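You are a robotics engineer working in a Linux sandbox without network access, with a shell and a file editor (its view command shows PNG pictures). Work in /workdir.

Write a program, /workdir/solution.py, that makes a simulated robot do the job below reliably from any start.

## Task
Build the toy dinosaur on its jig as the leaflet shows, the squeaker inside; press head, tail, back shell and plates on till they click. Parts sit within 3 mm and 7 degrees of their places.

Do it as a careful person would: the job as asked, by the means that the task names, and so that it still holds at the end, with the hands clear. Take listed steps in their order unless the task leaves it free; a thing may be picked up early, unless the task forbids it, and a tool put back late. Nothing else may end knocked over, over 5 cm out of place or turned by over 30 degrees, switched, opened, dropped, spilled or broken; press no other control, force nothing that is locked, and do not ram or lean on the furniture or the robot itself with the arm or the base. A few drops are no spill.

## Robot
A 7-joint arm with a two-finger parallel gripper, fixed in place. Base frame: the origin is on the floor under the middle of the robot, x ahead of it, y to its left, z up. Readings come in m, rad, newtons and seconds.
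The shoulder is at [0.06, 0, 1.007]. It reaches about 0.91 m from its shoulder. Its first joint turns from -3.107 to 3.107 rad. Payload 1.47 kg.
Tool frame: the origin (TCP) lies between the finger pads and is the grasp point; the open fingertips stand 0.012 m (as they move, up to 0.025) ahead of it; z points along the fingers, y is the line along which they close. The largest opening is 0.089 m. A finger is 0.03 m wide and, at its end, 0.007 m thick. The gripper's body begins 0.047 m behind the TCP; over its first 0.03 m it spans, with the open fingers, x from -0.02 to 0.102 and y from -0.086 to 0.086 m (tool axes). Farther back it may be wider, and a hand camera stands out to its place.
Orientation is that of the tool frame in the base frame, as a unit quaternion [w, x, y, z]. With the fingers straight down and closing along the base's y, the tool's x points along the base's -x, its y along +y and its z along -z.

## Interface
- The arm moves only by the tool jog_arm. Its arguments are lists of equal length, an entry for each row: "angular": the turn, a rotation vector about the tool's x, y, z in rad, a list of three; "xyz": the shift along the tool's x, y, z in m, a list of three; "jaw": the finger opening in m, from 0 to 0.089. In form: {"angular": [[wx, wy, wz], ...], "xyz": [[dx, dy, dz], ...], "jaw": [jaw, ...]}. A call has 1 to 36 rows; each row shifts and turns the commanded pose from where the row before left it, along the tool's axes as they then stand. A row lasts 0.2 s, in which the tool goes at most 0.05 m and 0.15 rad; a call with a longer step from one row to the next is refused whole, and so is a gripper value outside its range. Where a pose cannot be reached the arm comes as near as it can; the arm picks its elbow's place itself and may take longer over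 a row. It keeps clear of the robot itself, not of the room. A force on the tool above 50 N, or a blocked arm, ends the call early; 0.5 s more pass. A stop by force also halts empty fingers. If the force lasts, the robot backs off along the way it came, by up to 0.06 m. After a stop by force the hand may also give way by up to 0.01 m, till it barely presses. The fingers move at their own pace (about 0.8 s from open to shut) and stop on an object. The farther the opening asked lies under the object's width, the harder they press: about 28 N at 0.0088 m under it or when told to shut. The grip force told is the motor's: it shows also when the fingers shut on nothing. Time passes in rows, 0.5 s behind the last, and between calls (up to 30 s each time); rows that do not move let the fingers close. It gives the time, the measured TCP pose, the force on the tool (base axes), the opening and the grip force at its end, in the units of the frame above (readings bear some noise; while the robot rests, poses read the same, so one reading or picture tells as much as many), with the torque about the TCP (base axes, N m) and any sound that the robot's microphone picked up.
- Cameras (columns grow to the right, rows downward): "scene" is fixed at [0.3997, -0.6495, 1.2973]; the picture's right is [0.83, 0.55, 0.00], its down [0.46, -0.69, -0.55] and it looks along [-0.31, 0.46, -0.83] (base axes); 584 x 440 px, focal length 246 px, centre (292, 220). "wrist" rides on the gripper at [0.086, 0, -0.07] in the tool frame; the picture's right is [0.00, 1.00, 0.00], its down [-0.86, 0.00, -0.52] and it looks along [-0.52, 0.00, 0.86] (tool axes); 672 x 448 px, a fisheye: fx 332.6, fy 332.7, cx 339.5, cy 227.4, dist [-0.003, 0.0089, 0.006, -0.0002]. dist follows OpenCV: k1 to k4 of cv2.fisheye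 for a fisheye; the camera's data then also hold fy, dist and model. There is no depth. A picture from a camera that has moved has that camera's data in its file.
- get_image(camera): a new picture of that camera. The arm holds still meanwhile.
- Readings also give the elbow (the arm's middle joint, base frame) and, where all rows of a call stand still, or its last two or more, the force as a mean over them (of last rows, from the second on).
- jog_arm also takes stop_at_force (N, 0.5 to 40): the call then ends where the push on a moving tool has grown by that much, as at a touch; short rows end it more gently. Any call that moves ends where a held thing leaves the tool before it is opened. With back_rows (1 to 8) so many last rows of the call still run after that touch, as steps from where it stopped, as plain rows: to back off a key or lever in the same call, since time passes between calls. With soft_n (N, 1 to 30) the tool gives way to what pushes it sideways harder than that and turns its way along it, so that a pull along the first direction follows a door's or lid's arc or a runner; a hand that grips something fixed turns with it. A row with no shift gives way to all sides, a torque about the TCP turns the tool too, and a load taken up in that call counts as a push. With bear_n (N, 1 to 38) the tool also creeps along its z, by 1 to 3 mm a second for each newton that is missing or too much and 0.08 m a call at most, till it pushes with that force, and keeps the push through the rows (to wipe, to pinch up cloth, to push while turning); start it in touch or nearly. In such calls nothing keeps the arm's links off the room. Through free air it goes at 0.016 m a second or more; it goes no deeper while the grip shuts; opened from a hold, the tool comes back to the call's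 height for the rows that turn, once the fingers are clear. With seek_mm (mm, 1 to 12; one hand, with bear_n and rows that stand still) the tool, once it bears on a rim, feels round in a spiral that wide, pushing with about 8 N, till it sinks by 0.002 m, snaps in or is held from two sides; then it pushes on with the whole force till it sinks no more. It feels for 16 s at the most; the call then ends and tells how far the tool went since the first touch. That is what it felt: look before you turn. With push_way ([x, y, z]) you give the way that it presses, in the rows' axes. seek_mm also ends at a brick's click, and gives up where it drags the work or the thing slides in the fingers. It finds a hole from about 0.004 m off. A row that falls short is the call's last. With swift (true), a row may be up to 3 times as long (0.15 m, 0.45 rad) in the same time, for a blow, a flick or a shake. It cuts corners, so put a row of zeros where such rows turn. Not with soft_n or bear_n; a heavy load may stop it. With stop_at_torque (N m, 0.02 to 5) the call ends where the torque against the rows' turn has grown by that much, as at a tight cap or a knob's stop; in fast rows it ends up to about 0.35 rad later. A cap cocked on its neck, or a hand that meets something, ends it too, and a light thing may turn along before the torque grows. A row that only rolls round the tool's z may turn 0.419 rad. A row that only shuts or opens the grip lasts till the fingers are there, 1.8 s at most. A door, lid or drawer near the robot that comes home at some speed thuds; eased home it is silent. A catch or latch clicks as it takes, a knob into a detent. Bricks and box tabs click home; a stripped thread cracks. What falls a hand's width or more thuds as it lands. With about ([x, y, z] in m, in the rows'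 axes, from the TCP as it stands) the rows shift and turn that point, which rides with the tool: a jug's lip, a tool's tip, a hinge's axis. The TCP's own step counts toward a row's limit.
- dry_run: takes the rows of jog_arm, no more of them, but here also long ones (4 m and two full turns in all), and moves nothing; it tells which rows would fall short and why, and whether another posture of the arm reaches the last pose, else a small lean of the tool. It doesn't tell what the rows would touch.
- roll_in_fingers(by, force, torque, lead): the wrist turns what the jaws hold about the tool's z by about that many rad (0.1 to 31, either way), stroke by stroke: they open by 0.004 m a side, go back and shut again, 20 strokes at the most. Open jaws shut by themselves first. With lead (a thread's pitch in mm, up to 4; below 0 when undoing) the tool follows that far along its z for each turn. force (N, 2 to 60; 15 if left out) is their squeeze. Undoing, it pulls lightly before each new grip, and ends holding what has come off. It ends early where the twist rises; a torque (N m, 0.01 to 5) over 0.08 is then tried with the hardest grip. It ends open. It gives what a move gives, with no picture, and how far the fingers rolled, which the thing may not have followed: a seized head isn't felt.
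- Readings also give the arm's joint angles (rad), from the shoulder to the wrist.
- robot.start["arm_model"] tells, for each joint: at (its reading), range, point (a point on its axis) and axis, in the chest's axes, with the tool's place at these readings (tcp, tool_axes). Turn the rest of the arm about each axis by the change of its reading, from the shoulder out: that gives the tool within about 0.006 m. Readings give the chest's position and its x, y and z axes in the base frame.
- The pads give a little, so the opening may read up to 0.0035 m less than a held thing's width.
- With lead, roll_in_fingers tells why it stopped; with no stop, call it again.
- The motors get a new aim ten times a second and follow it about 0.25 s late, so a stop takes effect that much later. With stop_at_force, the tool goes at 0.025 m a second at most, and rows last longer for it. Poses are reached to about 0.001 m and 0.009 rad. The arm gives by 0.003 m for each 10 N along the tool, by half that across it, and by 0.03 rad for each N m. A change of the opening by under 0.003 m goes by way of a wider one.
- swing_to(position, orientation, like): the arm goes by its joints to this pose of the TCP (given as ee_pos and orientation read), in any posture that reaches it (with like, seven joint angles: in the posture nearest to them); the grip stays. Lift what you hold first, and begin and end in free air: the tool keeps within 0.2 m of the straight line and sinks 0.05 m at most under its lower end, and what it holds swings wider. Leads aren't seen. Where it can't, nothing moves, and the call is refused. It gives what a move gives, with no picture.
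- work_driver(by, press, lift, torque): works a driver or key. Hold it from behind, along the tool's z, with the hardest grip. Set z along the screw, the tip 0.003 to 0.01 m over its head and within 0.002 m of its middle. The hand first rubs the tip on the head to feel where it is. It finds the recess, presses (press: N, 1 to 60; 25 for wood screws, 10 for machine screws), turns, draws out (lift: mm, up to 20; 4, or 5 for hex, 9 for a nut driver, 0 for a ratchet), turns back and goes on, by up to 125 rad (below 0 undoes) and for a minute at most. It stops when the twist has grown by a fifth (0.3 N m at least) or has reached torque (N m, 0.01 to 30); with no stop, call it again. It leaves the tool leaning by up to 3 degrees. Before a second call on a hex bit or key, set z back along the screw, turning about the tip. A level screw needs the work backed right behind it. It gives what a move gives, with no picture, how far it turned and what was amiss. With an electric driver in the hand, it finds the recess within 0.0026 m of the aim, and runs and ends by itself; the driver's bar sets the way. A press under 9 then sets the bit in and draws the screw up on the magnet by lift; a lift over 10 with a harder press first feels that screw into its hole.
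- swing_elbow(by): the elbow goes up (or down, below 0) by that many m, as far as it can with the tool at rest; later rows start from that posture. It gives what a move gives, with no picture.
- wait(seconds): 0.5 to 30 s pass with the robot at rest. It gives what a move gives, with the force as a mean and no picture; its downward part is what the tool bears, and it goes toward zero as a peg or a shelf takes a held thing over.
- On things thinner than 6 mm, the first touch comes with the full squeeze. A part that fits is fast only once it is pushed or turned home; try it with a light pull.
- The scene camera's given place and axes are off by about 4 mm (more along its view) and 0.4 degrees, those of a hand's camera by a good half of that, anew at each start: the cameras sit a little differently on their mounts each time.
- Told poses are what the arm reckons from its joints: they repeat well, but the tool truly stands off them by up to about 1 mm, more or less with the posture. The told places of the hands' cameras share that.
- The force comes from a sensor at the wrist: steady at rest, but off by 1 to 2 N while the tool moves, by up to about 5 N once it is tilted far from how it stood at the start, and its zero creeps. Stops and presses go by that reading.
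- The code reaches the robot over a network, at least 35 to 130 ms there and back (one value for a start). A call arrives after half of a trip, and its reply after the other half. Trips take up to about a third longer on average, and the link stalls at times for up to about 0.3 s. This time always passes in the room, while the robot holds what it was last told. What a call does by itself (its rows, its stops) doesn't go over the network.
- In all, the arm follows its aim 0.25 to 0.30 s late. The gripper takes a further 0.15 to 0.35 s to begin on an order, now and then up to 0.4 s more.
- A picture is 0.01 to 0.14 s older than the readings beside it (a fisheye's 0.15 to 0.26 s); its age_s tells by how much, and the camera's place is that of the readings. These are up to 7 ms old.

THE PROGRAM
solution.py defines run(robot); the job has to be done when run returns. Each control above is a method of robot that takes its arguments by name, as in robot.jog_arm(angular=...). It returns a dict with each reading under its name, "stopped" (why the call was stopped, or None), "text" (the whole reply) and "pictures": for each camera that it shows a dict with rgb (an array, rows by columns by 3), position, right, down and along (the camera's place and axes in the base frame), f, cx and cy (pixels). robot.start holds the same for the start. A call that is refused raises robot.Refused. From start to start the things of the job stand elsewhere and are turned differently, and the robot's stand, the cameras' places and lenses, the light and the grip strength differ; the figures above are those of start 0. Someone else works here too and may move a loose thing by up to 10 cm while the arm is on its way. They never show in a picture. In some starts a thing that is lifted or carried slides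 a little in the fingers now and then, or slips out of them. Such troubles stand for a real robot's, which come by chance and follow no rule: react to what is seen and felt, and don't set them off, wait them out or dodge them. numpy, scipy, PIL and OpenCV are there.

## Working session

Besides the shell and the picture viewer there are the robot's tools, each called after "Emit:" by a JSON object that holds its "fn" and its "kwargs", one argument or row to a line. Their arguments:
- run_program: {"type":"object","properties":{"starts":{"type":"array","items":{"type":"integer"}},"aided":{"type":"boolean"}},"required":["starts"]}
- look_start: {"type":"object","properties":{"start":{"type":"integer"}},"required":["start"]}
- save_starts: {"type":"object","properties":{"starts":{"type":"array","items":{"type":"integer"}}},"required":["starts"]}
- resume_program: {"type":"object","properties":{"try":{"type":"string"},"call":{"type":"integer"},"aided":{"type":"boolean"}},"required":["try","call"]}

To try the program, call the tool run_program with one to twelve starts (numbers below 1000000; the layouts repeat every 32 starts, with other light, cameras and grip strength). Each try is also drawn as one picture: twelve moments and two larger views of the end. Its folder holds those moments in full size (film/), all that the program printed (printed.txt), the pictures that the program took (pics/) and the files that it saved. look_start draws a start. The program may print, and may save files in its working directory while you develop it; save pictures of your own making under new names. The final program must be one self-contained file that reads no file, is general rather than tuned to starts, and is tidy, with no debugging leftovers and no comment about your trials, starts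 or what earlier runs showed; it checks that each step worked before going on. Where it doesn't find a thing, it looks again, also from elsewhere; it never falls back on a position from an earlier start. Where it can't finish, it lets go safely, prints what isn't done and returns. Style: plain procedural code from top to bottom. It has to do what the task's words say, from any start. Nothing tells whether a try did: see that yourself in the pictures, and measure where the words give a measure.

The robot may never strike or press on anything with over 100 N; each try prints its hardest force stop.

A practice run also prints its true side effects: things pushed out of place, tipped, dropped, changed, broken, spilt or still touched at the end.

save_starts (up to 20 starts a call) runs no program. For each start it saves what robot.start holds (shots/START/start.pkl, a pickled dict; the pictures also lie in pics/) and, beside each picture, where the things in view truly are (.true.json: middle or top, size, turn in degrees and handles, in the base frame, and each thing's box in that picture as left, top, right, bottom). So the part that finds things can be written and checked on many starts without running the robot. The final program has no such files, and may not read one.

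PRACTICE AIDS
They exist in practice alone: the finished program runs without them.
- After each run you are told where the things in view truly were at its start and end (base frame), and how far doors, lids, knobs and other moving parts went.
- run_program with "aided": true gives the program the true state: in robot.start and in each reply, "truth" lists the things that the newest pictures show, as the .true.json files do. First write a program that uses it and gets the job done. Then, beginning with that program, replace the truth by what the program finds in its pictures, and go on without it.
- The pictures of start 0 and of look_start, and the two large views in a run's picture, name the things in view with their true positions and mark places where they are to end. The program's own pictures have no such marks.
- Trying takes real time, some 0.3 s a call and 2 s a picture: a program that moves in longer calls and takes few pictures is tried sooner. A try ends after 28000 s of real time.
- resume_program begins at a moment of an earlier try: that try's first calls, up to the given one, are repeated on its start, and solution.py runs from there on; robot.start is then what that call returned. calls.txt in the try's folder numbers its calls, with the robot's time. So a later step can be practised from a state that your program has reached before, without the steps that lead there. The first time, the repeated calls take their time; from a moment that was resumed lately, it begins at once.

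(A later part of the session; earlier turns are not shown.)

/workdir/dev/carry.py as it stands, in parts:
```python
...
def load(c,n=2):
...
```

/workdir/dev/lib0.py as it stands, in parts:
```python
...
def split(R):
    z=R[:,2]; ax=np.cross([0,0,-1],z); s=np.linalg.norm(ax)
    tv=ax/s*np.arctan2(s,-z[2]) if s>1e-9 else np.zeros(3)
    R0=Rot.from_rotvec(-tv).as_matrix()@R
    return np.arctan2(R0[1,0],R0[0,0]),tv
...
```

Emit:
{"fn": "run_program", "kwargs": {
  "starts": [510,511,512,514,516,517,507,483,484,485],
  "aided": true
}}

```text
start 510: the program ran to its end; ended at 1307 s after 863 calls; force stops 0; side effects: none; picture: runs/049_start510/film.png
truly, at the start (base frame, m): figure jig middle [0.375, -0.074, 0.75], turned 86.0 degrees; cream belly shell middle [0.405, 0.193, 0.763], turned -130.0 degrees; dinosaur leg middle [0.498, -0.519, 0.754], turned 30.0 degrees; dinosaur leg middle [0.452, -0.45, 0.76], turned 175.0 degrees; dinosaur leg middle [0.556, -0.115, 0.754], turned 93.0 degrees; dinosaur leg middle [0.403, -0.21, 0.754], turned -66.0 degrees; black squeaker middle [0.332, -0.361, 0.752], turned -37.0 degrees; dinosaur head middle [0.598, -0.033, 0.755], turned 64.0 degrees; dinosaur tail middle [0.476, 0.071, 0.759], turned -160.0 degrees; teal back shell middle [0.653, 0.243, 0.761], turned 110.0 degrees; small red back plate middle [0.581, -0.201, 0.754], turned 108.0 degrees; medium red back plate middle [0.62, -0.146, 0.758], turned -99.0 degrees; large red back plate middle [0.518, -0.355, 0.769], turned -90.0 degrees; medium red back plate middle [0.436, -0.585, 0.758], turned -137.0 degrees; small red back plate middle [0.477, -0.414, 0.76], turned 104.0 degrees; tray of dinosaur shells middle [0.454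, 0.195, 0.747], turned -90.0 degrees
truly, at the end (base frame, m): figure jig middle [0.375, -0.074, 0.75], turned 86.0 degrees; cream belly shell middle [0.375, -0.073, 0.791], turned 86.0 degrees; dinosaur leg middle [0.359, -0.038, 0.768], turned -143.0 degrees; dinosaur head middle [0.37, -0.146, 0.809], turned 86.0 degrees; dinosaur tail middle [0.38, 0.002, 0.809], turned 86.0 degrees; teal back shell middle [0.375, -0.073, 0.824], turned 86.0 degrees; small red back plate middle [0.569, -0.148, 0.747], turned 129.0 degrees; large red back plate middle [0.375, -0.073, 0.856], turned 84.0 degrees; medium red back plate middle [0.377, -0.051, 0.853], turned -94.0 degrees; dinosaur leaflet middle [0.788, -0.131, 0.873], turned -84.0 degrees; white parts board middle [0.459, -0.355, 0.749], turned -90.0 degrees; tray of dinosaur shells middle [0.454, 0.195, 0.747], turned -90.0 degrees
The leg has slipped out of the fingers.
TIME LIMIT

start 511: the program ran to its end; ended at 1263 s after 890 calls; force stops 0; side effects: none; picture: runs/049_start511/film.png
truly, at the start (base frame, m): figure jig middle [0.474, 0.3, 0.75], turned -55.0 degrees; cream belly shell middle [0.19, 0.404, 0.759], turned 134.0 degrees; dinosaur leg middle [0.539, 0.079, 0.754], turned -63.0 degrees; dinosaur leg middle [0.688, 0.344, 0.754], turned 128.0 degrees; dinosaur leg middle [0.808, 0.146, 0.754], turned -130.0 degrees; dinosaur leg middle [0.377, 0.237, 0.754], turned 135.0 degrees; black squeaker middle [0.612, 0.169, 0.758], turned -40.0 degrees; dinosaur head middle [0.258, 0.758, 0.755], turned -74.0 degrees; dinosaur tail middle [0.279, 0.283, 0.755], turned 114.0 degrees; teal back shell middle [0.455, 0.534, 0.761], turned 140.0 degrees; small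 red back plate middle [0.698, 0.295, 0.754], turned 89.0 degrees; medium red back plate middle [0.492, 0.418, 0.758], turned -130.0 degrees; large red back plate middle [0.688, 0.186, 0.769], turned -45.0 degrees; medium red back plate middle [0.905, 0.079, 0.758], turned 57.0 degrees; small red back plate middle [0.694, 0.114, 0.76], turned 93.0 degrees; white parts board middle [0.647, 0.145, 0.749], turned -45.0 degrees
truly, at the end (base frame, m): figure jig middle [0.474, 0.3, 0.75], turned -55.0 degrees; dinosaur head middle [0.433, 0.36, 0.809], turned -56.0 degrees; dinosaur tail middle [0.516, 0.238, 0.809], turned -56.0 degrees; teal back shell middle [0.474, 0.3, 0.824], turned 124.0 degrees; small red back plate middle [0.499, 0.262, 0.846], turned 125.0 degrees; medium red back plate middle [0.461, 0.319, 0.853], turned 128.0 degrees; large red back plate middle [0.474, 0.3, 0.856], turned -59.0 degrees; medium red back plate middle [0.487, 0.281, 0.853], turned 124.0 degrees; small red back plate middle [0.54, 0.054, 0.747], turned 40.0 degrees; white parts board middle [0.647, 0.145, 0.749], turned -45.0 degrees; dinosaur leaflet middle [0.658, 0.589, 0.873], turned -38.0 degrees; tray of dinosaur shells middle [0.258, 0.534, 0.747], turned -45.0 degrees
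TIME LIMIT

start 512: the program ran to its end; ended at 852 s after 620 calls; force stops 0; side effects: none; picture: runs/049_start512/film.png
truly, at the start (base frame, m): figure jig middle [0.41, -0.195, 0.75], turned -90.0 degrees; cream belly shell middle [0.378, 0.177, 0.763], turned -81.0 degrees; dinosaur leg middle [0.54, -0.151, 0.754], turned 140.0 degrees; dinosaur leg middle [0.293, -0.297, 0.754], turned -76.0 degrees; dinosaur leg middle [0.583, -0.644, 0.754], turned -153.0 degrees; dinosaur leg middle [0.254, -0.251, 0.754], turned 8.0 degrees; black squeaker middle [0.442, -0.589, 0.752], turned 140.0 degrees; dinosaur head middle [0.291, -0.127, 0.755], turned -153.0 degrees; dinosaur tail middle [0.254, 0.135, 0.755], turned 116.0 degrees; teal back shell middle [0.46, 0.187, 0.765], turned -87.0 degrees; small red back plate middle [0.493, -0.255, 0.754], turned -90.0 degrees; medium red back plate middle [0.492, -0.303, 0.758], turned -144.0 degrees; large red back plate middle [0.468, -0.455, 0.769], turned -90.0 degrees; medium red back plate middle [0.619, -0.431, 0.758], turned -116.0 degrees; small red back plate middle [0.565, -0.57, 0.754], turned -137.0 degrees; dinosaur leaflet middle [0.69, -0.146, 0.873], turned -93.0 degrees
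truly, at the end (base frame, m): figure jig middle [0.41, -0.195, 0.75], turned -90.0 degrees; cream belly shell middle [0.41, -0.195, 0.791], turned -91.0 degrees; dinosaur leg middle [0.391, -0.229, 0.768], turned -65.0 degrees; dinosaur leg middle [0.395, -0.161, 0.768], turned 38.0 degrees; dinosaur head middle [0.411, -0.123, 0.809], turned -90.0 degrees; dinosaur tail middle [0.409, -0.27, 0.809], turned -91.0 degrees; teal back shell middle [0.41, -0.195, 0.824], turned 89.0 degrees; small red back plate middle [0.411, -0.151, 0.847], turned 86.0 degrees; medium red back plate middle [0.41, -0.172, 0.853], turned 89.0 degrees; large red back plate middle [0.41, -0.195, 0.856], turned -91.0 degrees; medium red back plate middle [0.41, -0.218, 0.853], turned -90.0 degrees; small red back plate middle [0.409, -0.239, 0.847], turned -91.0 degrees; dinosaur leaflet middle [0.69, -0.146, 0.873], turned -93.0 degrees; white parts board middle [0.41, -0.455, 0.749], turned -90.0 degrees
The dinosaur is built.

start 514: the program ran to its end; ended at 988 s after 711 calls; force stops 0; side effects: none; picture: runs/049_start514/film.png
truly, at the start (base frame, m): figure jig middle [0.46, -0.045, 0.75], turned -90.0 degrees; cream belly shell middle [0.437, 0.279, 0.763], turned 161.0 degrees; dinosaur leg middle [0.547, 0.022, 0.754], turned -151.0 degrees; dinosaur leg middle [0.352, -0.128, 0.754], turned -90.0 degrees; dinosaur leg middle [0.63, -0.508, 0.754], turned -161.0 degrees; dinosaur leg middle [0.557, -0.282, 0.757], turned 141.0 degrees; black squeaker middle [0.63, -0.23, 0.752], turned 173.0 degrees; dinosaur head middle [0.333, -0.017, 0.755], turned 65.0 degrees; dinosaur tail middle [0.623, 0.354, 0.755], turned -37.0 degrees; teal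 back shell middle [0.31, 0.127, 0.761], turned -54.0 degrees; small red back plate middle [0.429, -0.236, 0.76], turned -177.0 degrees; medium red back plate middle [0.572, -0.091, 0.758], turned 145.0 degrees; large red back plate middle [0.518, -0.305, 0.769], turned -90.0 degrees; medium red back plate middle [0.542, -0.376, 0.764], turned -54.0 degrees; small red back plate middle [0.561, -0.521, 0.754], turned -35.0 degrees; tray of dinosaur shells middle [0.46, 0.245, 0.747], turned -90.0 degrees
truly, at the end (base frame, m): figure jig middle [0.46, -0.045, 0.75], turned -90.0 degrees; cream belly shell middle [0.46, -0.045, 0.791], turned -90.0 degrees; dinosaur leg middle [0.444, -0.011, 0.768], turned -154.0 degrees; dinosaur leg middle [0.441, -0.079, 0.768], turned 176.0 degrees; dinosaur head middle [0.46, 0.028, 0.809], turned -90.0 degrees; dinosaur tail middle [0.459, -0.12, 0.809], turned -90.0 degrees; teal back shell middle [0.46, -0.045, 0.824], turned 90.0 degrees; small red back plate middle [0.46, -0.001, 0.847], turned 86.0 degrees; medium red back plate middle [0.46, -0.068, 0.853], turned 89.0 degrees; large red back plate middle [0.46, -0.045, 0.856], turned -93.0 degrees; medium red back plate middle [0.46, -0.022, 0.853], turned -95.0 degrees; small red back plate middle [0.46, -0.089, 0.847], turned 89.0 degrees; dinosaur leaflet middle [0.774, -0.036, 0.873], turned -92.0 degrees; white parts board middle [0.46, -0.306, 0.749], turned -90.0 degrees
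The dinosaur is built.

start 516: the program ran to its end; ended at 1073 s after 778 calls; force stops 0; side effects: none; picture: runs/049_start516/film.png
truly, at the start (base frame, m): figure jig middle [0.389, -0.254, 0.75], turned -178.0 degrees; cream belly shell middle [0.339, 0.047, 0.763], turned -100.0 degrees; dinosaur leg middle [0.573, -0.17, 0.754], turned 138.0 degrees; dinosaur leg middle [0.381, -0.347, 0.754], turned -139.0 degrees; dinosaur leg middle [0.359, -0.617, 0.754], turned 142.0 degrees; dinosaur leg middle [0.556, -0.499, 0.757], turned -52.0 degrees; black squeaker middle [0.425, -0.46, 0.758], turned -89.0 degrees; dinosaur head middle [0.476, -0.023, 0.759], turned 60.0 degrees; dinosaur tail middle [0.583, -0.034, 0.755], turned -89.0 degrees; teal back shell middle [0.484, 0.109, 0.765], turned -107.0 degrees; small red back plate middle [0.579, -0.226, 0.754], turned -67.0 degrees; medium red back plate middle [0.636, -0.414, 0.758], turned -163.0 degrees; large red back plate middle [0.518, -0.505, 0.769], turned -90.0 degrees; medium red back plate middle [0.456, -0.5, 0.764], turned 32.0 degrees; white parts board middle [0.46, -0.505, 0.749], turned -90.0 degrees
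truly, at the end (base frame, m): figure jig middle [0.389, -0.254, 0.75], turned -178.0 degrees; cream belly shell middle [0.388, -0.254, 0.791], turned -179.0 degrees; dinosaur leg middle [0.422, -0.237, 0.768], turned -126.0 degrees; dinosaur leg middle [0.354, -0.236, 0.768], turned -98.0 degrees; dinosaur head middle [0.461, -0.251, 0.809], turned -178.0 degrees; dinosaur tail middle [0.313, -0.256, 0.809], turned -178.0 degrees; teal back shell middle [0.389, -0.254, 0.824], turned -179.0 degrees; small red back plate middle [0.345, -0.255, 0.847], turned 2.0 degrees; medium red back plate middle [0.412, -0.253, 0.853], turned -179.0 degrees; large red back plate middle [0.389, -0.254, 0.856], turned -178.0 degrees; medium red back plate middle [0.366, -0.254, 0.853], turned -178.0 degrees; small red back plate middle [0.433, -0.253, 0.847], turned -174.0 degrees; white parts board middle [0.459, -0.505, 0.749], turned -90.0 degrees
The dinosaur is built.

start 517: the program ran to its end; ended at 945 s after 677 calls; force stops 0; side effects: none; picture: runs/049_start517/film.png
truly, at the start (base frame, m): figure jig middle [0.428, 0.293, 0.75], turned -45.0 degrees; cream belly shell middle [0.174, 0.387, 0.763], turned -106.0 degrees; dinosaur leg middle [0.707, 0.218, 0.754], turned 106.0 degrees; dinosaur leg middle [0.652, 0.271, 0.754], turned 137.0 degrees; dinosaur leg middle [0.491, 0.369, 0.754], turned 95.0 degrees; dinosaur leg middle [0.552, 0.331, 0.754], turned 31.0 degrees; black squeaker middle [0.67, 0.192, 0.755], turned 36.0 degrees; dinosaur head middle [0.35, 0.161, 0.755], turned 156.0 degrees; dinosaur tail middle [0.269, 0.235, 0.755], turned 99.0 degrees; teal back shell middle [0.177, 0.568, 0.765], turned -43.0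 degrees; small red back plate middle [0.524, 0.213, 0.754], turned -119.0 degrees; medium red back plate middle [0.58, 0.267, 0.758], turned 107.0 degrees; large red back plate middle [0.653, 0.15, 0.769], turned -45.0 degrees; medium red back plate middle [0.713, -0.021, 0.758], turned 138.0 degrees; small red back plate middle [0.88, 0.093, 0.754], turned -80.0 degrees; white parts board middle [0.612, 0.109, 0.749], turned -45.0 degrees
truly, at the end (base frame, m): figure jig middle [0.428, 0.293, 0.75], turned -45.0 degrees; cream belly shell middle [0.429, 0.293, 0.791], turned -45.0 degrees; dinosaur leg middle [0.393, 0.306, 0.768], turned 133.0 degrees; dinosaur head middle [0.377, 0.344, 0.809], turned -45.0 degrees; dinosaur tail middle [0.481, 0.239, 0.809], turned -45.0 degrees; teal back shell middle [0.428, 0.293, 0.824], turned -46.0 degrees; small red back plate middle [0.459, 0.262, 0.847], turned 137.0 degrees; medium red back plate middle [0.444, 0.277, 0.853], turned -46.0 degrees; large red back plate middle [0.428, 0.293, 0.856], turned -46.0 degrees; medium red back plate middle [0.412, 0.31, 0.853], turned 132.0 degrees; small red back plate middle [0.398, 0.325, 0.847], turned -47.0 degrees; white parts board middle [0.614, 0.109, 0.749], turned -45.0 degrees
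The dinosaur is built.

start 507: the program ran to its end; ended at 1280 s after 873 calls; force stops 0; side effects: none; picture: runs/049_start507/film.png
truly, at the start (base frame, m): figure jig middle [0.421, -0.057, 0.75], turned -81.0 degrees; cream belly shell middle [0.253, 0.229, 0.759], turned -116.0 degrees; dinosaur leg middle [0.631, -0.332, 0.754], turned 26.0 degrees; dinosaur leg middle [0.28, -0.324, 0.754], turned -64.0 degrees; dinosaur leg middle [0.557, -0.002, 0.754], turned -179.0 degrees; dinosaur leg middle [0.422, -0.565, 0.754], turned -3.0 degrees; black squeaker middle [0.286, -0.379, 0.752], turned 155.0 degrees; dinosaur head middle [0.309, -0.136, 0.755], turned 103.0 degrees; dinosaur tail middle [0.652, 0.299, 0.755], turned 129.0 degrees; teal back shell middle [0.387, 0.3, 0.765], turned -52.0 degrees; small red back plate middle [0.524, -0.092, 0.754], turned -150.0 degrees; medium red back plate middle [0.523, -0.181, 0.758], turned 59.0 degrees; large red back plate middle [0.468, -0.305, 0.769], turned -90.0 degrees; medium red back plate middle [0.568, -0.335, 0.758], turned 63.0 degrees; small red back plate middle [0.628, -0.461, 0.754], turned -131.0 degrees; white parts board middle [0.41, -0.305, 0.749], turned -90.0 degrees
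truly, at the end (base frame, m): figure jig middle [0.421, -0.057, 0.75], turned -81.0 degrees; cream belly shell middle [0.421, -0.058, 0.791], turned -81.0 degrees; dinosaur leg middle [0.431, -0.021, 0.768], turned -15.0 degrees; dinosaur leg middle [0.446, -0.088, 0.768], turned 64.0 degrees; dinosaur head middle [0.41, 0.014, 0.809], turned -81.0 degrees; dinosaur tail middle [0.434, -0.132, 0.809], turned -80.0 degrees; teal back shell middle [0.421, -0.058, 0.824], turned 99.0 degrees; small red back plate middle [0.414, -0.013, 0.846], turned -80.0 degrees; medium red back plate middle [0.418, -0.035, 0.853], turned -80.0 degrees; large red back plate middle [0.421, -0.058, 0.856], turned -81.0 degrees; medium red back plate middle [0.425, -0.08, 0.853], turned 98.0 degrees; small red back plate middle [0.428, -0.101, 0.847], turned -80.0 degrees; dinosaur leaflet middle [0.699, -0.067, 0.873], turned -89.0 degrees; tray of dinosaur shells middle [0.41, 0.245, 0.747], turned -90.0 degrees; white parts board middle [0.409, -0.305, 0.749], turned -90.0 degrees
TIME LIMIT

start 483: the program ran to its end; ended at 1224 s after 845 calls; force stops 0; side effects: none; picture: runs/049_start483/film.png
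truly, at the start (base frame, m): figure jig middle [0.363, 0.291, 0.75], turned 133.0 degrees; cream belly shell middle [0.055, 0.568, 0.763], turned -108.0 degrees; dinosaur leg middle [0.528, 0.099, 0.76], turned -33.0 degrees; dinosaur leg middle [0.56, 0.353, 0.754], turned -42.0 degrees; dinosaur leg middle [0.387, 0.39, 0.754], turned 125.0 degrees; dinosaur leg middle [0.469, 0.341, 0.754], turned -69.0 degrees; black squeaker middle [0.746, 0.005, 0.752], turned -165.0 degrees; dinosaur head middle [0.455, 0.509, 0.755], turned 98.0 degrees; dinosaur tail middle [0.365, 0.565, 0.755], turned -94.0 degrees; teal back shell middle [0.272, 0.663, 0.761], turned 115.0 degrees; small red back plate middle [0.496, 0.309, 0.754], turned -148.0 degrees; medium red back plate middle [0.639, 0.374, 0.758], turned -109.0 degrees; large red back plate middle [0.617, 0.186, 0.769], turned -45.0 degrees; medium red back plate middle [0.776, 0.095, 0.758], turned 177.0 degrees; small red back plate middle [0.582, -0.043, 0.747], turned -110.0 degrees; white parts board middle [0.576, 0.145, 0.749], turned -45.0 degrees
truly, at the end (base frame, m): figure jig middle [0.363, 0.291, 0.75], turned 133.0 degrees; cream belly shell middle [0.363, 0.291, 0.791], turned 132.0 degrees; dinosaur head middle [0.411, 0.237, 0.809], turned 131.0 degrees; dinosaur tail middle [0.312, 0.346, 0.809], turned 133.0 degrees; teal back shell middle [0.363, 0.291, 0.824], turned 133.0 degrees; small red back plate middle [0.333, 0.323, 0.847], turned 135.0 degrees; medium red back plate middle [0.378, 0.274, 0.853], turned 132.0 degrees; large red back plate middle [0.363, 0.291, 0.856], turned 128.0 degrees; medium red back plate middle [0.347, 0.308, 0.853], turned 132.0 degrees; small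 red back plate middle [0.393, 0.259, 0.847], turned -47.0 degrees; white parts board middle [0.577, 0.145, 0.749], turned -45.0 degrees
The dinosaur is built.

start 484: the program ran to its end; ended at 987 s after 669 calls; force stops 0; side effects: none; picture: runs/049_start484/film.png
truly, at the start (base frame, m): figure jig middle [0.389, -0.254, 0.75], turned -178.0 degrees; cream belly shell middle [0.339, 0.047, 0.763], turned -100.0 degrees; dinosaur leg middle [0.573, -0.17, 0.754], turned 138.0 degrees; dinosaur leg middle [0.381, -0.347, 0.754], turned -139.0 degrees; dinosaur leg middle [0.359, -0.617, 0.754], turned 142.0 degrees; dinosaur leg middle [0.556, -0.499, 0.757], turned -52.0 degrees; black squeaker middle [0.425, -0.46, 0.758], turned -89.0 degrees; dinosaur head middle [0.476, -0.023, 0.759], turned 60.0 degrees; dinosaur tail middle [0.583, -0.034, 0.755], turned -89.0 degrees; teal back shell middle [0.484, 0.109, 0.765], turned -107.0 degrees; small red back plate middle [0.579, -0.226, 0.754], turned -67.0 degrees; medium red back plate middle [0.636, -0.414, 0.758], turned -163.0 degrees; large red back plate middle [0.518, -0.505, 0.769], turned -90.0 degrees; medium red back plate middle [0.456, -0.5, 0.764], turned 32.0 degrees; small red back plate middle [0.638, -0.626, 0.754], turned 153.0 degrees; tray of dinosaur shells middle [0.428, 0.057, 0.747], turned -104.0 degrees
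truly, at the end (base frame, m): figure jig middle [0.389, -0.254, 0.75], turned -178.0 degrees; cream belly shell middle [0.389, -0.254, 0.791], turned -178.0 degrees; dinosaur leg middle [0.355, -0.236, 0.768], turned 96.0 degrees; dinosaur leg middle [0.423, -0.238, 0.768], turned -122.0 degrees; dinosaur head middle [0.462, -0.251, 0.809], turned -178.0 degrees; dinosaur tail middle [0.314, -0.256, 0.809], turned -178.0 degrees; teal back shell middle [0.389, -0.254, 0.824], turned -178.0 degrees; small red back plate middle [0.345, -0.255, 0.847], turned 2.0 degrees; medium red back plate middle [0.366, -0.255, 0.853], turned -179.0 degrees; large red back plate middle [0.389, -0.254, 0.856], turned -177.0 degrees; medium red back plate middle [0.412, -0.253, 0.853], turned -178.0 degrees; small red back plate middle [0.433, -0.253, 0.847], turned -1.0 degrees; white parts board middle [0.459, -0.505, 0.749], turned -90.0 degrees
The dinosaur is built.

start 485: the program ran to its end; ended at 1274 s after 866 calls; force stops 0; side effects: none; picture: runs/049_start485/film.png
truly, at the start (base frame, m): figure jig middle [0.428, 0.293, 0.75], turned -45.0 degrees; cream belly shell middle [0.174, 0.387, 0.763], turned -106.0 degrees; dinosaur leg middle [0.707, 0.218, 0.754], turned 106.0 degrees; dinosaur leg middle [0.652, 0.271, 0.754], turned 137.0 degrees; dinosaur leg middle [0.491, 0.369, 0.754], turned 95.0 degrees; dinosaur leg middle [0.552, 0.331, 0.754], turned 31.0 degrees; black squeaker middle [0.67, 0.192, 0.755], turned 36.0 degrees; dinosaur head middle [0.35, 0.161, 0.755], turned 156.0 degrees; dinosaur tail middle [0.269, 0.235, 0.755], turned 99.0 degrees; teal back shell middle [0.177, 0.568, 0.765], turned -43.0 degrees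; small red back plate middle [0.524, 0.213, 0.754], turned -119.0 degrees; medium red back plate middle [0.58, 0.267, 0.758], turned 107.0 degrees; large red back plate middle [0.653, 0.15, 0.769], turned -45.0 degrees; medium red back plate middle [0.713, -0.021, 0.758], turned 138.0 degrees; small red back plate middle [0.88, 0.093, 0.754], turned -80.0 degrees; white parts board middle [0.612, 0.109, 0.749], turned -45.0 degrees
truly, at the end (base frame, m): figure jig middle [0.428, 0.293, 0.75], turned -45.0 degrees; cream belly shell middle [0.428, 0.294, 0.791], turned -45.0 degrees; dinosaur leg middle [0.415, 0.329, 0.768], turned -167.0 degrees; dinosaur leg middle [0.465, 0.283, 0.768], turned 85.0 degrees; dinosaur head middle [0.377, 0.345, 0.809], turned -45.0 degrees; dinosaur tail middle [0.481, 0.241, 0.809], turned -45.0 degrees; teal back shell middle [0.428, 0.294, 0.824], turned 135.0 degrees; small red back plate middle [0.459, 0.263, 0.847], turned 134.0 degrees; medium red back plate middle [0.444, 0.278, 0.853], turned -47.0 degrees; large red back plate middle [0.428, 0.294, 0.856], turned -43.0 degrees; medium red back plate middle [0.412, 0.31, 0.853], turned 135.0 degrees; small red back plate middle [0.397, 0.325, 0.847], turned -46.0 degrees; tray of dinosaur shells middle [0.199, 0.494, 0.747], turned -40.0 degrees; dinosaur leaflet middle [0.683, 0.499, 0.873], turned -59.0 degrees; white parts board middle [0.615, 0.112, 0.749], turned -45.0 degrees
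TIME LIMIT
```

```bash
cd /workdir && cp solution_clean_v9.py solution.py; for s in 510 511 512 514 516 517 507 483 484 485; do echo == $s; sed -n '/EXP/,$p' runs/049_start$s/trace.txt | grep -E "EXP|HEARD|lifted|at home|press.*True|away|LOST|near|FAILED" | cut -c1-210; done
```

```text
== 510
781s c511 v108 EXP small plate [-4.7 -1.5 -2.6] ok True net 1 pops 0 short 0.1  3N:15.3
833s c550 v115 HEARD snap
833s c550 v115 EXP medium plate [-4.1  0.1 -0.7] ok True net 1 pops 0 short 1.0  3N:13.5
885s c587 v122 HEARD snap
885s c587 v122 EXP large plate [-4.2 -2.  -3.2] ok True net 1 pops 0 short 1.6  3N:12.7
936s c625 v129 HEARD snap
936s c625 v129 EXP medium plate [ 5.7  0.9 -1.4] ok True net 1 pops 0 short 1.4  3N:5.9 5N:7.8
987s c664 v136 EXP small plate [ 6.4 -3.   4. ] ok True net 0 pops 0 short 0.9  3N:13.7 5N:0.4 8N:0.0
1012s c680 v138 sits small plate near [-0.6  0.2 -0.3] -1.0 cs0.96
1030s c693 v140 sits small plate near [-0.7  0.1 -0.4] -1.1 cs0.97
1049s c706 v142 sits small plate near [-0.8  0.  -0.3] -1.1 cs0.96
1160s c780 v157 EXP small plate [ 5.6  3.4 -2. ] ok True net 0 pops 0 short 1.6  3N:13.7 5N:0.0 8N:0.0
1184s c796 v159 sits small plate near [1.  0.2 0.1] 0.3 cs0.95
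1203s c809 v161 sits small plate near [-0.3  0.1  0.5] -0.3 cs0.95
1222s c822 v163 sits small plate near [0.1 0.2 0. ] -0.0 cs0.96
== 511
566s c416 v81 EXP small plate [-3.7  3.  -4.5] ok True net 0 pops 0 short 1.7  3N:12.6 5N:0.0 8N:-0.2
586s c432 v83 sits small plate near [ 0.1  0.2 -0.8] 0.5 cs0.90
603s c445 v85 sits small plate near [-0.4 -0.7 -0.8] -0.3 cs0.96
663s c487 v92 EXP medium plate [ 6.9  3.4 -4. ] ok True net 0 pops 0 short 3.0  3N:11.2 5N:1.0 8N:0.1
674s c495 v92 HEARD snap
675s c496 v92 press medium plate True 3N:12.5
723s c531 v99 HEARD snap
723s c531 v99 EXP large plate [-3.6 -0.7 -4.4] ok True net 1 pops 0 short 1.7  3N:9.2 5N:4.2
788s c578 v106 HEARD snap
788s c578 v106 EXP medium plate [ 4.  -3.5  4.7] ok True net 1 pops 0 short 1.9  3N:13.4
850s c624 v113 EXP small plate [-5.4  2.7  2.7] ok True net 0 pops 0 short 1.8  3N:13.0 5N:0.3 8N:0.1
871s c640 v115 sits small plate near [-0.7 -0.7 -0.4] 0.9 cs0.90
888s c653 v117 sits small plate near [-0.9 -0.4 -0.7] 0.3 cs0.92
906s c666 v119 sits small plate near [-1.  -0.6 -0.1] 1.0 cs0.93
974s c715 v130 sits small plate near [ 0.8 -0.2 -0.2] -0.4 cs0.96
1057s c770 v135 EXP small plate [-7.2 -1.7  3.1] ok True net 0 pops 0 short 2.0  3N:12.9 5N:0.1 8N:0.2
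1077s c786 v137 sits small plate near [-0.9 -0.5  1. ] 0.3 cs0.86
1095s c799 v139 sits small plate near [-1.4 -0.4 -0.3] 0.2 cs0.91
1112s c812 v141 sits small plate near [-1.5 -0.5 -0.5] 0.5 cs0.92
1225s c863 v151 sits small plate near [ 0.1 -0.6  0.5] -2.0 cs0.91
1231s c869 v153 sits small plate near [ 0.2 -0.9  0.7] -0.6 cs0.98
1250s c882 v155 sits small plate near [ 0.8 -0.9  0.7] 0.5 cs0.91
== 512
610s c435 v88 EXP small plate [ 4.5  1.9 -1.5] ok True net 1 pops 0 short 0.2  3N:14.4
659s c474 v95 HEARD snap
659s c474 v95 EXP medium plate [-5.6  2.1  2.7] ok True net 1 pops 0 short 1.4  3N:14.4
711s c513 v102 EXP large plate [-5.9 -3.8 -0.4] ok True net 0 pops 0 short 1.0  3N:13.0 5N:-0.1 8N:0.4
721s c520 v102 HEARD snap
722s c521 v102 press large plate True 3N:12.5
772s c558 v109 EXP medium plate [-5.  -3.9 -4.9] ok True net 0 pops 0 short 2.1  3N:12.1 5N:1.2 8N:0.1
782s c565 v109 HEARD snap
783s c566 v109 press medium plate True 3N:11.6
832s c602 v116 HEARD snap
832s c602 v116 EXP small plate [ 4.3 -0.4 -3.3] ok True net 1 pops 0 short 1.2  3N:13.3
== 514
595s c422 v82 EXP small plate [ 7.9 -2.4 -3.6] ok True net 0 pops 0 short -0.4  3N:7.1 5N:8.4 8N:-0.1
616s c438 v84 sits small plate near [ 0.2 -0.1 -1.2] 1.0 cs0.97
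634s c451 v86 sits small plate near [ 0.7 -0.4 -0.9] 0.4 cs0.98
651s c464 v88 sits small plate near [ 0.7 -0.2 -0.5] -0.1 cs0.97
754s c535 v102 HEARD snap
754s c535 v102 EXP small plate [-4.  -1.7 -1.6] ok True net 1 pops 0 short -0.2  3N:14.8 5N:-0.2
798s c572 v109 HEARD snap
798s c572 v109 EXP medium plate [-3.   2.4  1.6] ok True net 1 pops 0 short 0.4  3N:14.5
856s c612 v116 EXP large plate [ 6.8  1.9 -2.9] ok True net 0 pops 0 short 1.0  3N:7.4 5N:5.6 8N:0.9
866s c619 v116 HEARD snap
867s c620 v116 press large plate True 3N:11.4
914s c654 v123 HEARD snap
914s c654 v123 EXP medium plate [ 4.6  1.8 -5. ] ok True net 1 pops 0 short 2.4  3N:12.2
967s c694 v130 HEARD snap
967s c694 v130 EXP small plate [-4.8 -2.6 -3.3] ok True net 1 pops 0 short 0.0  3N:15.8 5N:-0.4
== 516
617s c442 v85 EXP small plate [-7.7  3.7 -0.8] ok True net 0 pops 0 short 1.0  3N:13.9 5N:0.1 8N:0.2
626s c449 v85 HEARD snap
626s c450 v85 press small plate True 3N:12.9
675s c487 v92 EXP medium plate [-6.7 -3.9  0.9] ok True net 0 pops 0 short 0.3  3N:14.4 5N:0.0 8N:0.1
686s c494 v92 HEARD snap
687s c495 v92 press medium plate True 3N:13.0
735s c532 v99 EXP large plate [-6.2  0.3  1.2] ok True net 0 pops 0 short -0.2  3N:7.2 5N:7.3 8N:0.2
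746s c539 v99 HEARD snap
746s c540 v99 press large plate True 3N:14.6
796s c578 v106 EXP medium plate [-7.8 -1.4 -4.7] ok True net 0 pops 0 short 1.4  3N:6.1 5N:7.9 8N:-0.1
807s c585 v106 HEARD snap
808s c586 v106 press medium plate True 3N:13.3
862s c624 v113 EXP small plate [-5.2  2.1 -4.2] ok True net 0 pops 0 short 1.2  3N:13.1 5N:0.4 8N:0.4
882s c640 v115 sits small plate near [ 0.6 -0.5 -0.4] 2.1 cs0.96
906s c659 v119 sits small plate near [-0.1 -0.5 -1. ] 0.9 cs0.97
912s c665 v121 sits small plate near [ 2.7 -1.  -1.1] 1.3 cs0.96
930s c678 v123 sits small plate near [ 1.4 -1.  -0.8] 1.1 cs0.97
948s c691 v125 sits small plate near [ 1.7 -0.8 -0.7] 1.8 cs0.97
1054s c760 v139 HEARD snap
1054s c760 v139 EXP small plate [-3.6 -2.9  5. ] ok True net 1 pops 0 short 0.4  3N:15.1
== 517
656s c452 v90 EXP small plate [-5.4 -0.3  2.6] ok True net 1 pops 0 short 0.2  3N:14.4
707s c492 v97 EXP medium plate [-6.2 -3.8 -4.1] ok True net 0 pops 0 short 2.7  3N:10.4 5N:1.8 8N:0.4
719s c500 v97 HEARD snap
720s c501 v97 press medium plate True 3N:14.5 6N:1.1
769s c538 v104 EXP large plate [ 6.1  3.1 -1.5] ok True net 0 pops 0 short 1.5  3N:13.3 5N:0.0 8N:0.1
779s c545 v104 HEARD snap
780s c546 v104 press large plate True 3N:12.2
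825s c583 v111 EXP medium plate [-7.2 -0.6 -3.9] ok True net 0 pops 0 short 1.5  3N:11.9 5N:0.7 8N:0.2
835s c590 v111 HEARD snap
836s c591 v111 press medium plate True 3N:11.1
925s c660 v123 HEARD snap
925s c660 v123 EXP small plate [-4.5 -3.3 -1.1] ok True net 1 pops 0 short 1.6  3N:6.2 5N:7.1
== 507
637s c447 v88 EXP small plate [ 4.9 -0.8  1.3] ok True net 1 pops 0 short 1.1  3N:13.8
687s c486 v95 EXP medium plate [ 7.4  1.  -0.7] ok True net 0 pops 0 short 1.3  3N:5.9 5N:7.7 8N:0.3
696s c493 v95 HEARD snap
697s c494 v95 press medium plate True 3N:12.5
745s c531 v102 EXP large plate [-6.9  1.2  0.3] ok True net 0 pops 0 short 1.3  3N:6.3 5N:7.5 8N:0.0
755s c538 v102 HEARD snap
756s c539 v102 press large plate True 3N:12.0
804s c576 v109 EXP medium plate [ 7.6 -0.8  0.1] ok True net 0 pops 0 short 2.3  3N:12.9 5N:0.3 8N:0.0
814s c583 v109 HEARD snap
815s c584 v109 press medium plate True 3N:12.4
866s c622 v116 EXP small plate [ 6.5 -0.5 -2.9] ok True net 0 pops 0 short 1.1  3N:13.2 5N:0.2 8N:0.4
887s c638 v118 sits small plate near [-0.9 -0.5 -0.6] 0.8 cs0.95
905s c651 v120 sits small plate near [-0.9 -0.5 -0.3] 0.9 cs0.92
923s c664 v122 sits small plate near [-0.6 -0.4 -0.6] 1.8 cs0.95
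1040s c740 v137 EXP small plate [-6.1 -0.3 -2.5] ok True net 0 pops 0 short 1.2  3N:13.4 5N:0.1 8N:0.1
1061s c756 v139 sits small plate near [-1.1 -0.8  0.1] -0.1 cs0.95
1079s c769 v141 sits small plate near [-0.5 -0.8 -0.2] 0.4 cs0.94
1097s c782 v143 sits small plate near [ 0.4 -1.  -0.3] 0.6 cs0.93
1266s c860 v156 EXP small plate [ 7.8 -0.5 -4.8] ok True net 0 pops 0 short 1.5  3N:5.8 5N:7.5 8N:0.1
== 483
625s c427 v86 EXP small plate [-7.5  0.3  1. ] ok True net 0 pops 0 short 0.6  3N:14.0 5N:0.0 8N:-0.1
646s c443 v88 sits small plate near [-0.4  0.3 -1.3] 1.5 cs0.96
663s c456 v90 sits small plate near [-0.4  0.1 -1.1] 0.6 cs0.97
681s c469 v92 sits small plate near [ 0.3  0.  -0.6] 0.8 cs0.96
778s c540 v106 EXP small plate [-7.4 -3.6  3. ] ok True net 0 pops 0 short 0.0  3N:14.9 5N:0.0 8N:0.2
798s c556 v108 sits small plate near [ 0.1  0.1 -1. ] 0.9 cs0.93
816s c569 v110 sits small plate near [ 0.4  0.  -0.8] 0.2 cs0.96
834s c582 v112 sits small plate near [-0.4  0.3 -0.9] 1.0 cs0.95
961s c652 v125 HEARD snap
961s c652 v125 EXP small plate [4.3 1.7 1.7] ok True net 1 pops 0 short 1.9  3N:13.3
1010s c691 v132 EXP medium plate [ 5.7 -0.4 -2.5] ok False net 0 pops 0 short 13.2  3N:1.8 5N:0.1
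1022s c704 v134 HEARD snap
1078s c743 v141 HEARD snap
1078s c743 v141 EXP large plate [-4.5 -3.8 -4.6] ok True net 1 pops 0 short 0.9  3N:8.0 5N:3.9 8N:2.3
1137s c784 v148 EXP medium plate [ 7.  -3.6 -2.8] ok True net 0 pops 0 short 1.9  3N:11.6 5N:1.4 8N:0.0
1150s c791 v148 HEARD snap
1151s c792 v148 press medium plate True 3N:11.6
1202s c828 v155 HEARD snap
1202s c828 v155 EXP small plate [ 4.  -1.1  1.6] ok True net 1 pops 0 short 1.6  3N:13.2
== 484
699s c462 v92 EXP small plate [-3.6  1.3  0.9] ok True net 1 pops 0 short 1.5  3N:12.9
754s c502 v99 EXP medium plate [ 4.4 -1.4 -2.2] ok False net 0 pops 0 short 9.4  3N:6.0 5N:0.1
768s c515 v101 HEARD snap
826s c555 v108 EXP large plate [7.6 2.  3.8] ok False net 0 pops 0 short 9.7  3N:5.1 5N:0.0
840s c568 v110 HEARD snap
896s c607 v117 EXP medium plate [-6.5  3.9 -1.6] ok True net 0 pops 0 short 1.2  3N:13.8 5N:0.0 8N:0.1
908s c614 v117 HEARD snap
908s c615 v117 press medium plate True 3N:12.7
966s c652 v124 HEARD snap
966s c652 v124 EXP small plate [ 5.1  0.9 -3.9] ok True net 1 pops 0 short 1.0  3N:13.4 5N:0.2 8N:0.2
== 485
636s c443 v86 EXP small plate [-7.1 -2.5 -0. ] ok True net 0 pops 0 short 1.8  3N:7.8 5N:6.0 8N:-0.2
646s c450 v86 HEARD snap
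647s c451 v86 press small plate True 3N:9.8
693s c487 v93 EXP medium plate [-7.7 -1.4  0.2] ok False net 0 pops 0 short 9.9  3N:5.7 5N:0.0
707s c500 v95 HEARD snap
759s c538 v102 HEARD snap
759s c538 v102 EXP large plate [-4.6 -1.4  2.5] ok True net 1 pops 0 short 1.0  3N:14.2
808s c576 v109 EXP medium plate [-5.9 -0.4 -1. ] ok False net 0 pops 0 short 10.9  3N:4.5 5N:0.1
822s c589 v111 HEARD snap
1039s c732 v132 EXP small plate [ 7.1  3.3 -4.5] ok True net 0 pops 0 short 1.3  3N:13.6 5N:0.4 8N:0.2
1060s c748 v134 sits small plate near [-1.5 -0.6  0.9] -0.5 cs0.90
1079s c761 v136 sits small plate near [-2.3 -0.4  0. ] 1.5 cs0.94
1098s c774 v138 sits small plate near [-1.9 -0.5  0.2] 1.4 cs0.93
1259s c854 v153 EXP small plate [-5.3 -0.5 -2.3] ok True net 0 pops 0 short 2.4  3N:12.4 5N:0.0 8N:0.0
1271s c863 v153 HEARD snap
1272s c864 v153 press small plate True 3N:10.1
```

```bash
cd /workdir && cat > dev/t39.py <<'EOF'
import pickle,sys,numpy as np
np.set_printoptions(precision=1,suppress=True,linewidth=200)
L=pickle.load(open(f'runs/{sys.argv[1]}/log.pkl','rb'))
a,b=int(sys.argv[2]),int(sys.argv[3])
for i in range(a,min(b,len(L['views']))):
    tr=L['views'][i]['truth'] or []
    if i==a: print(tr[0])
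    print(i,' | '.join(f"{x['name'].split()[-2 if 'shell' in x['name'] else 0 if 'plate' in x['name'] else -1][:5]} {np.array(x['centre'])*1000} t{x['tilt']} y{x.get('turn',x.get('yaw'))}" for x in tr if x['centre'][2]>0.78 and 'leaf' not in x['name']))
EOF
python3 dev/t39.py 046_start503 144 153; python3 dev/t39.py 048_start518 79 100;  python3 dev/t39.py 048_start510 124 131
```

```text
{'name': 'figure jig', 'centre': [0.421, -0.077, 0.75], 'size': [0.19, 0.11, 0.02], 'yaw': -71.0, 'tilt': 0, 'foot_top_z': [0.74, 0.76]}
144 belly [422. -77. 791.] t0 y-71.0 | squea [422. -77. 806.] t0 y-131.0 | head [397.  -9. 809.] t0 y-70.0 | tail [ 447. -148.  809.] t0 y-71.0 | back [422. -77. 824.] t0 y-71.0
145 belly [422. -77. 791.] t0 y-71.0 | squea [422. -77. 806.] t0 y-131.0 | head [397.  -9. 809.] t0 y-70.0 | tail [ 447. -148.  809.] t0 y-71.0 | back [422. -77. 824.] t0 y-71.0 | small [ 436. -119.  901.] t1 y-70.0
146 belly [422. -77. 791.] t0 y-71.0 | squea [422. -77. 806.] t0 y-131.0 | head [397.  -9. 809.] t0 y-70.0 | tail [ 447. -148.  809.] t0 y-71.0 | back [422. -77. 824.] t0 y-71.0 | small [ 435. -119.  863.] t1 y-68.0
147 belly [422. -77. 791.] t0 y-70.0 | squea [421. -77. 806.] t0 y-131.0 | head [397.  -9. 809.] t0 y-69.0 | tail [ 447. -148.  809.] t0 y-71.0 | back [421. -77. 825.] t0 y-71.0 | small [ 436. -118.  848.] t0 y-69.0
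148 belly [422. -77. 791.] t0 y-70.0 | squea [421. -77. 806.] t0 y-131.0 | head [397.  -9. 809.] t0 y-69.0 | tail [ 447. -148.  809.] t0 y-71.0 | back [421. -77. 825.] t0 y-71.0 | small [ 436. -118.  848.] t0 y-69.0
149 belly [422. -77. 791.] t0 y-70.0 | squea [421. -77. 806.] t0 y-131.0 | head [397.  -9. 809.] t0 y-69.0 | tail [ 447. -148.  809.] t0 y-71.0 | back [421. -77. 825.] t0 y-71.0 | small [ 436. -118.  848.] t0 y-69.0
150 belly [422. -77. 791.] t0 y-70.0 | squea [421. -77. 806.] t0 y-131.0 | head [397.  -9. 809.] t0 y-69.0 | tail [ 447. -148.  809.] t0 y-71.0 | back [421. -77. 825.] t0 y-71.0 | small [ 436. -118.  848.] t0 y-69.0
151 belly [422. -77. 791.] t0 y-70.0 | squea [421. -77. 806.] t0 y-131.0 | head [397.  -9. 809.] t0 y-69.0 | tail [ 447. -148.  809.] t0 y-71.0 | back [421. -77. 825.] t0 y-71.0
152 belly [422. -77. 791.] t0 y-70.0 | squea [421. -77. 806.] t0 y-131.0 | head [397.  -9. 809.] t0 y-69.0 | tail [ 447. -148.  809.] t0 y-71.0 | back [421. -77. 825.] t0 y-71.0 | mediu [429. -99. 913.] t0 y-71.0 | small [ 436. -118.  848.] t0 y-69.0
{'name': 'figure jig', 'centre': [0.502, -0.045, 0.75], 'size': [0.19, 0.11, 0.02], 'yaw': -172.0, 'tilt': 0, 'foot_top_z': [0.74, 0.76]}
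79 belly [501. -44. 791.] t0 y-171.0 | squea [502. -44. 806.] t0 y134.0 | head [573. -34. 809.] t0 y-172.0 | tail [427. -56. 809.] t0 y-171.0 | back [502. -44. 824.] t0 y9.0 | small [458. -50. 890.] t1 y-172.0
80 belly [501. -44. 791.] t0 y-171.0 | squea [502. -44. 806.] t0 y134.0 | head [573. -34. 809.] t0 y-172.0 | tail [427. -56. 809.] t0 y-171.0 | back [502. -44. 824.] t0 y9.0 | small [459. -51. 864.] t1 y-171.0
81 belly [502. -45. 791.] t0 y-172.0 | squea [502. -45. 806.] t0 y134.0 | head [574. -35. 809.] t0 y-172.0 | tail [428. -57. 809.] t0 y-171.0 | back [502. -45. 824.] t0 y9.0 | small [459. -52. 847.] t0 y-170.0
82 belly [502. -45. 791.] t0 y-172.0 | squea [502. -45. 806.] t0 y134.0 | head [574. -35. 809.] t0 y-172.0 | tail [428. -57. 809.] t0 y-171.0 | back [502. -45. 824.] t0 y9.0 | small [459. -52. 847.] t0 y-170.0
83 belly [502. -45. 791.] t0 y-172.0 | squea [502. -45. 806.] t0 y134.0 | head [574. -35. 809.] t0 y-172.0 | tail [428. -57. 809.] t0 y-171.0 | back [502. -45. 824.] t0 y9.0
84 belly [502. -45. 791.] t0 y-172.0 | squea [502. -45. 806.] t0 y134.0 | head [574. -35. 809.] t0 y-172.0 | tail [428. -57. 809.] t0 y-171.0 | back [502. -45. 824.] t0 y9.0 | small [459. -52. 847.] t0 y-170.0
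85 belly [502. -45. 791.] t0 y-172.0 | squea [502. -45. 806.] t0 y134.0 | head [574. -35. 809.] t0 y-172.0 | tail [428. -57. 809.] t0 y-171.0 | back [502. -45. 824.] t0 y9.0
86 belly [502. -45. 791.] t0 y-172.0 | squea [502. -45. 806.] t0 y134.0 | head [574. -35. 809.] t0 y-172.0 | tail [428. -57. 809.] t0 y-171.0 | back [502. -45. 824.] t0 y9.0 | small [459. -52. 847.] t0 y-170.0
87 belly [502. -45. 791.] t0 y-172.0 | squea [502. -45. 806.] t0 y134.0 | head [574. -35. 809.] t0 y-172.0 | tail [428. -57. 809.] t0 y-171.0 | back [502. -45. 824.] t0 y9.0 | small [459. -52. 847.] t0 y-170.0
88 belly [502. -45. 791.] t0 y-172.0 | squea [502. -45. 806.] t0 y134.0 | head [574. -35. 809.] t0 y-172.0 | tail [428. -57. 809.] t0 y-171.0 | back [502. -45. 824.] t0 y9.0 | small [459. -52. 847.] t0 y-170.0
89 belly [502. -45. 791.] t0 y-172.0 | squea [502. -45. 806.] t0 y134.0 | head [574. -35. 809.] t0 y-172.0 | tail [428. -57. 809.] t0 y-171.0 | back [502. -45. 824.] t0 y9.0 | small [459. -52. 847.] t0 y-170.0
90 belly [502. -45. 791.] t0 y-172.0 | squea [502. -45. 806.] t0 y134.0 | head [574. -35. 809.] t0 y-172.0 | tail [428. -57. 809.] t0 y-171.0 | back [502. -45. 824.] t0 y9.0 | small [459. -52. 847.] t0 y-170.0
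91 belly [502. -45. 791.] t0 y-172.0 | squea [502. -45. 806.] t0 y134.0 | head [574. -35. 809.] t0 y-172.0 | tail [428. -57. 809.] t0 y-171.0 | back [502. -45. 824.] t0 y9.0 | small [459. -52. 847.] t0 y-170.0
92 belly [502. -45. 791.] t0 y-172.0 | squea [502. -45. 806.] t0 y134.0 | head [574. -35. 809.] t0 y-172.0 | tail [428. -57. 809.] t0 y-171.0 | back [502. -45. 824.] t0 y9.0 | small [459. -52. 847.] t0 y-170.0
93 belly [502. -45. 791.] t0 y-172.0 | squea [502. -45. 806.] t0 y134.0 | head [574. -35. 809.] t0 y-172.0 | tail [428. -57. 809.] t0 y-171.0 | back [502. -45. 824.] t0 y9.0 | small [459. -52. 847.] t0 y-170.0
94 belly [502. -45. 791.] t0 y-172.0 | squea [502. -45. 806.] t0 y134.0 | head [574. -35. 809.] t0 y-172.0 | tail [428. -57. 809.] t0 y-171.0 | back [502. -45. 824.] t0 y9.0 | small [459. -52. 847.] t0 y-170.0
95 belly [502. -45. 791.] t0 y-172.0 | squea [503. -45. 806.] t0 y134.0 | head [574. -35. 809.] t0 y-172.0 | tail [428. -57. 809.] t0 y-171.0 | back [503. -45. 824.] t0 y9.0 | small [459. -52. 847.] t0 y-171.0
96 belly [502. -45. 791.] t0 y-172.0 | squea [503. -45. 806.] t0 y134.0 | head [574. -35. 809.] t0 y-172.0 | tail [428. -57. 809.] t0 y-171.0 | back [503. -45. 824.] t0 y9.0 | small [459. -52. 847.] t0 y-171.0
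97 belly [502. -45. 791.] t0 y-172.0 | squea [503. -45. 806.] t0 y134.0 | head [574. -35. 809.] t0 y-172.0 | tail [428. -57. 809.] t0 y-171.0 | back [503. -45. 824.] t0 y9.0 | small [459. -52. 847.] t0 y-171.0
98 belly [502. -45. 791.] t0 y-172.0 | squea [503. -45. 806.] t0 y134.0 | head [574. -35. 809.] t0 y-172.0 | tail [428. -57. 809.] t0 y-171.0 | back [503. -45. 824.] t0 y9.0 | small [459. -52. 847.] t0 y-171.0
99 belly [502. -45. 791.] t0 y-172.0 | squea [503. -45. 806.] t0 y134.0 | head [574. -35. 809.] t0 y-172.0 | tail [428. -57. 809.] t0 y-171.0 | back [503. -45. 824.] t0 y9.0 | small [459. -52. 847.] t0 y-171.0
{'name': 'figure jig', 'centre': [0.375, -0.074, 0.75], 'size': [0.19, 0.11, 0.02], 'yaw': 86.0, 'tilt': 0, 'foot_top_z': [0.74, 0.76]}
124 belly [375. -74. 791.] t0 y86.0 | squea [375. -74. 806.] t0 y8.0 | head [ 370. -147.  809.] t0 y85.0 | tail [380.   0. 809.] t0 y86.0 | back [375. -75. 824.] t0 y86.0 | mediu [377. -52. 853.] t0 y85.0 | large [374. -74. 927.] t0 y-94.0 | small [378. -31. 847.] t0 y86.0
125 belly [375. -74. 791.] t0 y86.0 | squea [375. -74. 806.] t0 y8.0 | head [ 370. -147.  809.] t0 y85.0 | tail [380.   0. 809.] t0 y86.0 | back [375. -75. 824.] t0 y86.0 | mediu [377. -52. 853.] t0 y85.0 | large [374. -74. 872.] t1 y-94.0 | small [378. -31. 847.] t0 y86.0
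126 belly [376. -74. 791.] t0 y86.0 | squea [375. -74. 806.] t0 y8.0 | head [ 370. -146.  809.] t0 y85.0 | tail [381.   1. 809.] t0 y86.0 | back [376. -74. 824.] t0 y86.0 | mediu [378. -51. 853.] t0 y85.0 | large [376. -74. 856.] t0 y-93.0 | small [379. -30. 847.] t0 y86.0
127 belly [376. -74. 791.] t0 y86.0 | squea [375. -74. 806.] t0 y8.0 | head [ 370. -146.  809.] t0 y85.0 | tail [381.   1. 809.] t0 y86.0 | back [376. -74. 824.] t0 y86.0 | mediu [378. -51. 853.] t0 y85.0 | large [376. -74. 856.] t0 y-93.0 | small [379. -30. 847.] t0 y86.0
128 belly [376. -74. 791.] t0 y86.0 | squea [375. -74. 806.] t0 y8.0 | head [ 370. -146.  809.] t0 y85.0 | tail [381.   1. 809.] t0 y86.0 | back [376. -74. 824.] t0 y86.0
129 belly [376. -74. 791.] t0 y86.0 | squea [375. -74. 806.] t0 y8.0 | head [ 370. -146.  809.] t0 y85.0 | tail [381.   1. 809.] t0 y86.0 | back [376. -74. 824.] t0 y86.0
130 belly [376. -74. 791.] t0 y86.0 | squea [375. -74. 806.] t0 y8.0 | head [ 370. -146.  809.] t0 y85.0 | tail [381.   1. 809.] t0 y86.0 | back [376. -74. 824.] t0 y86.0
```

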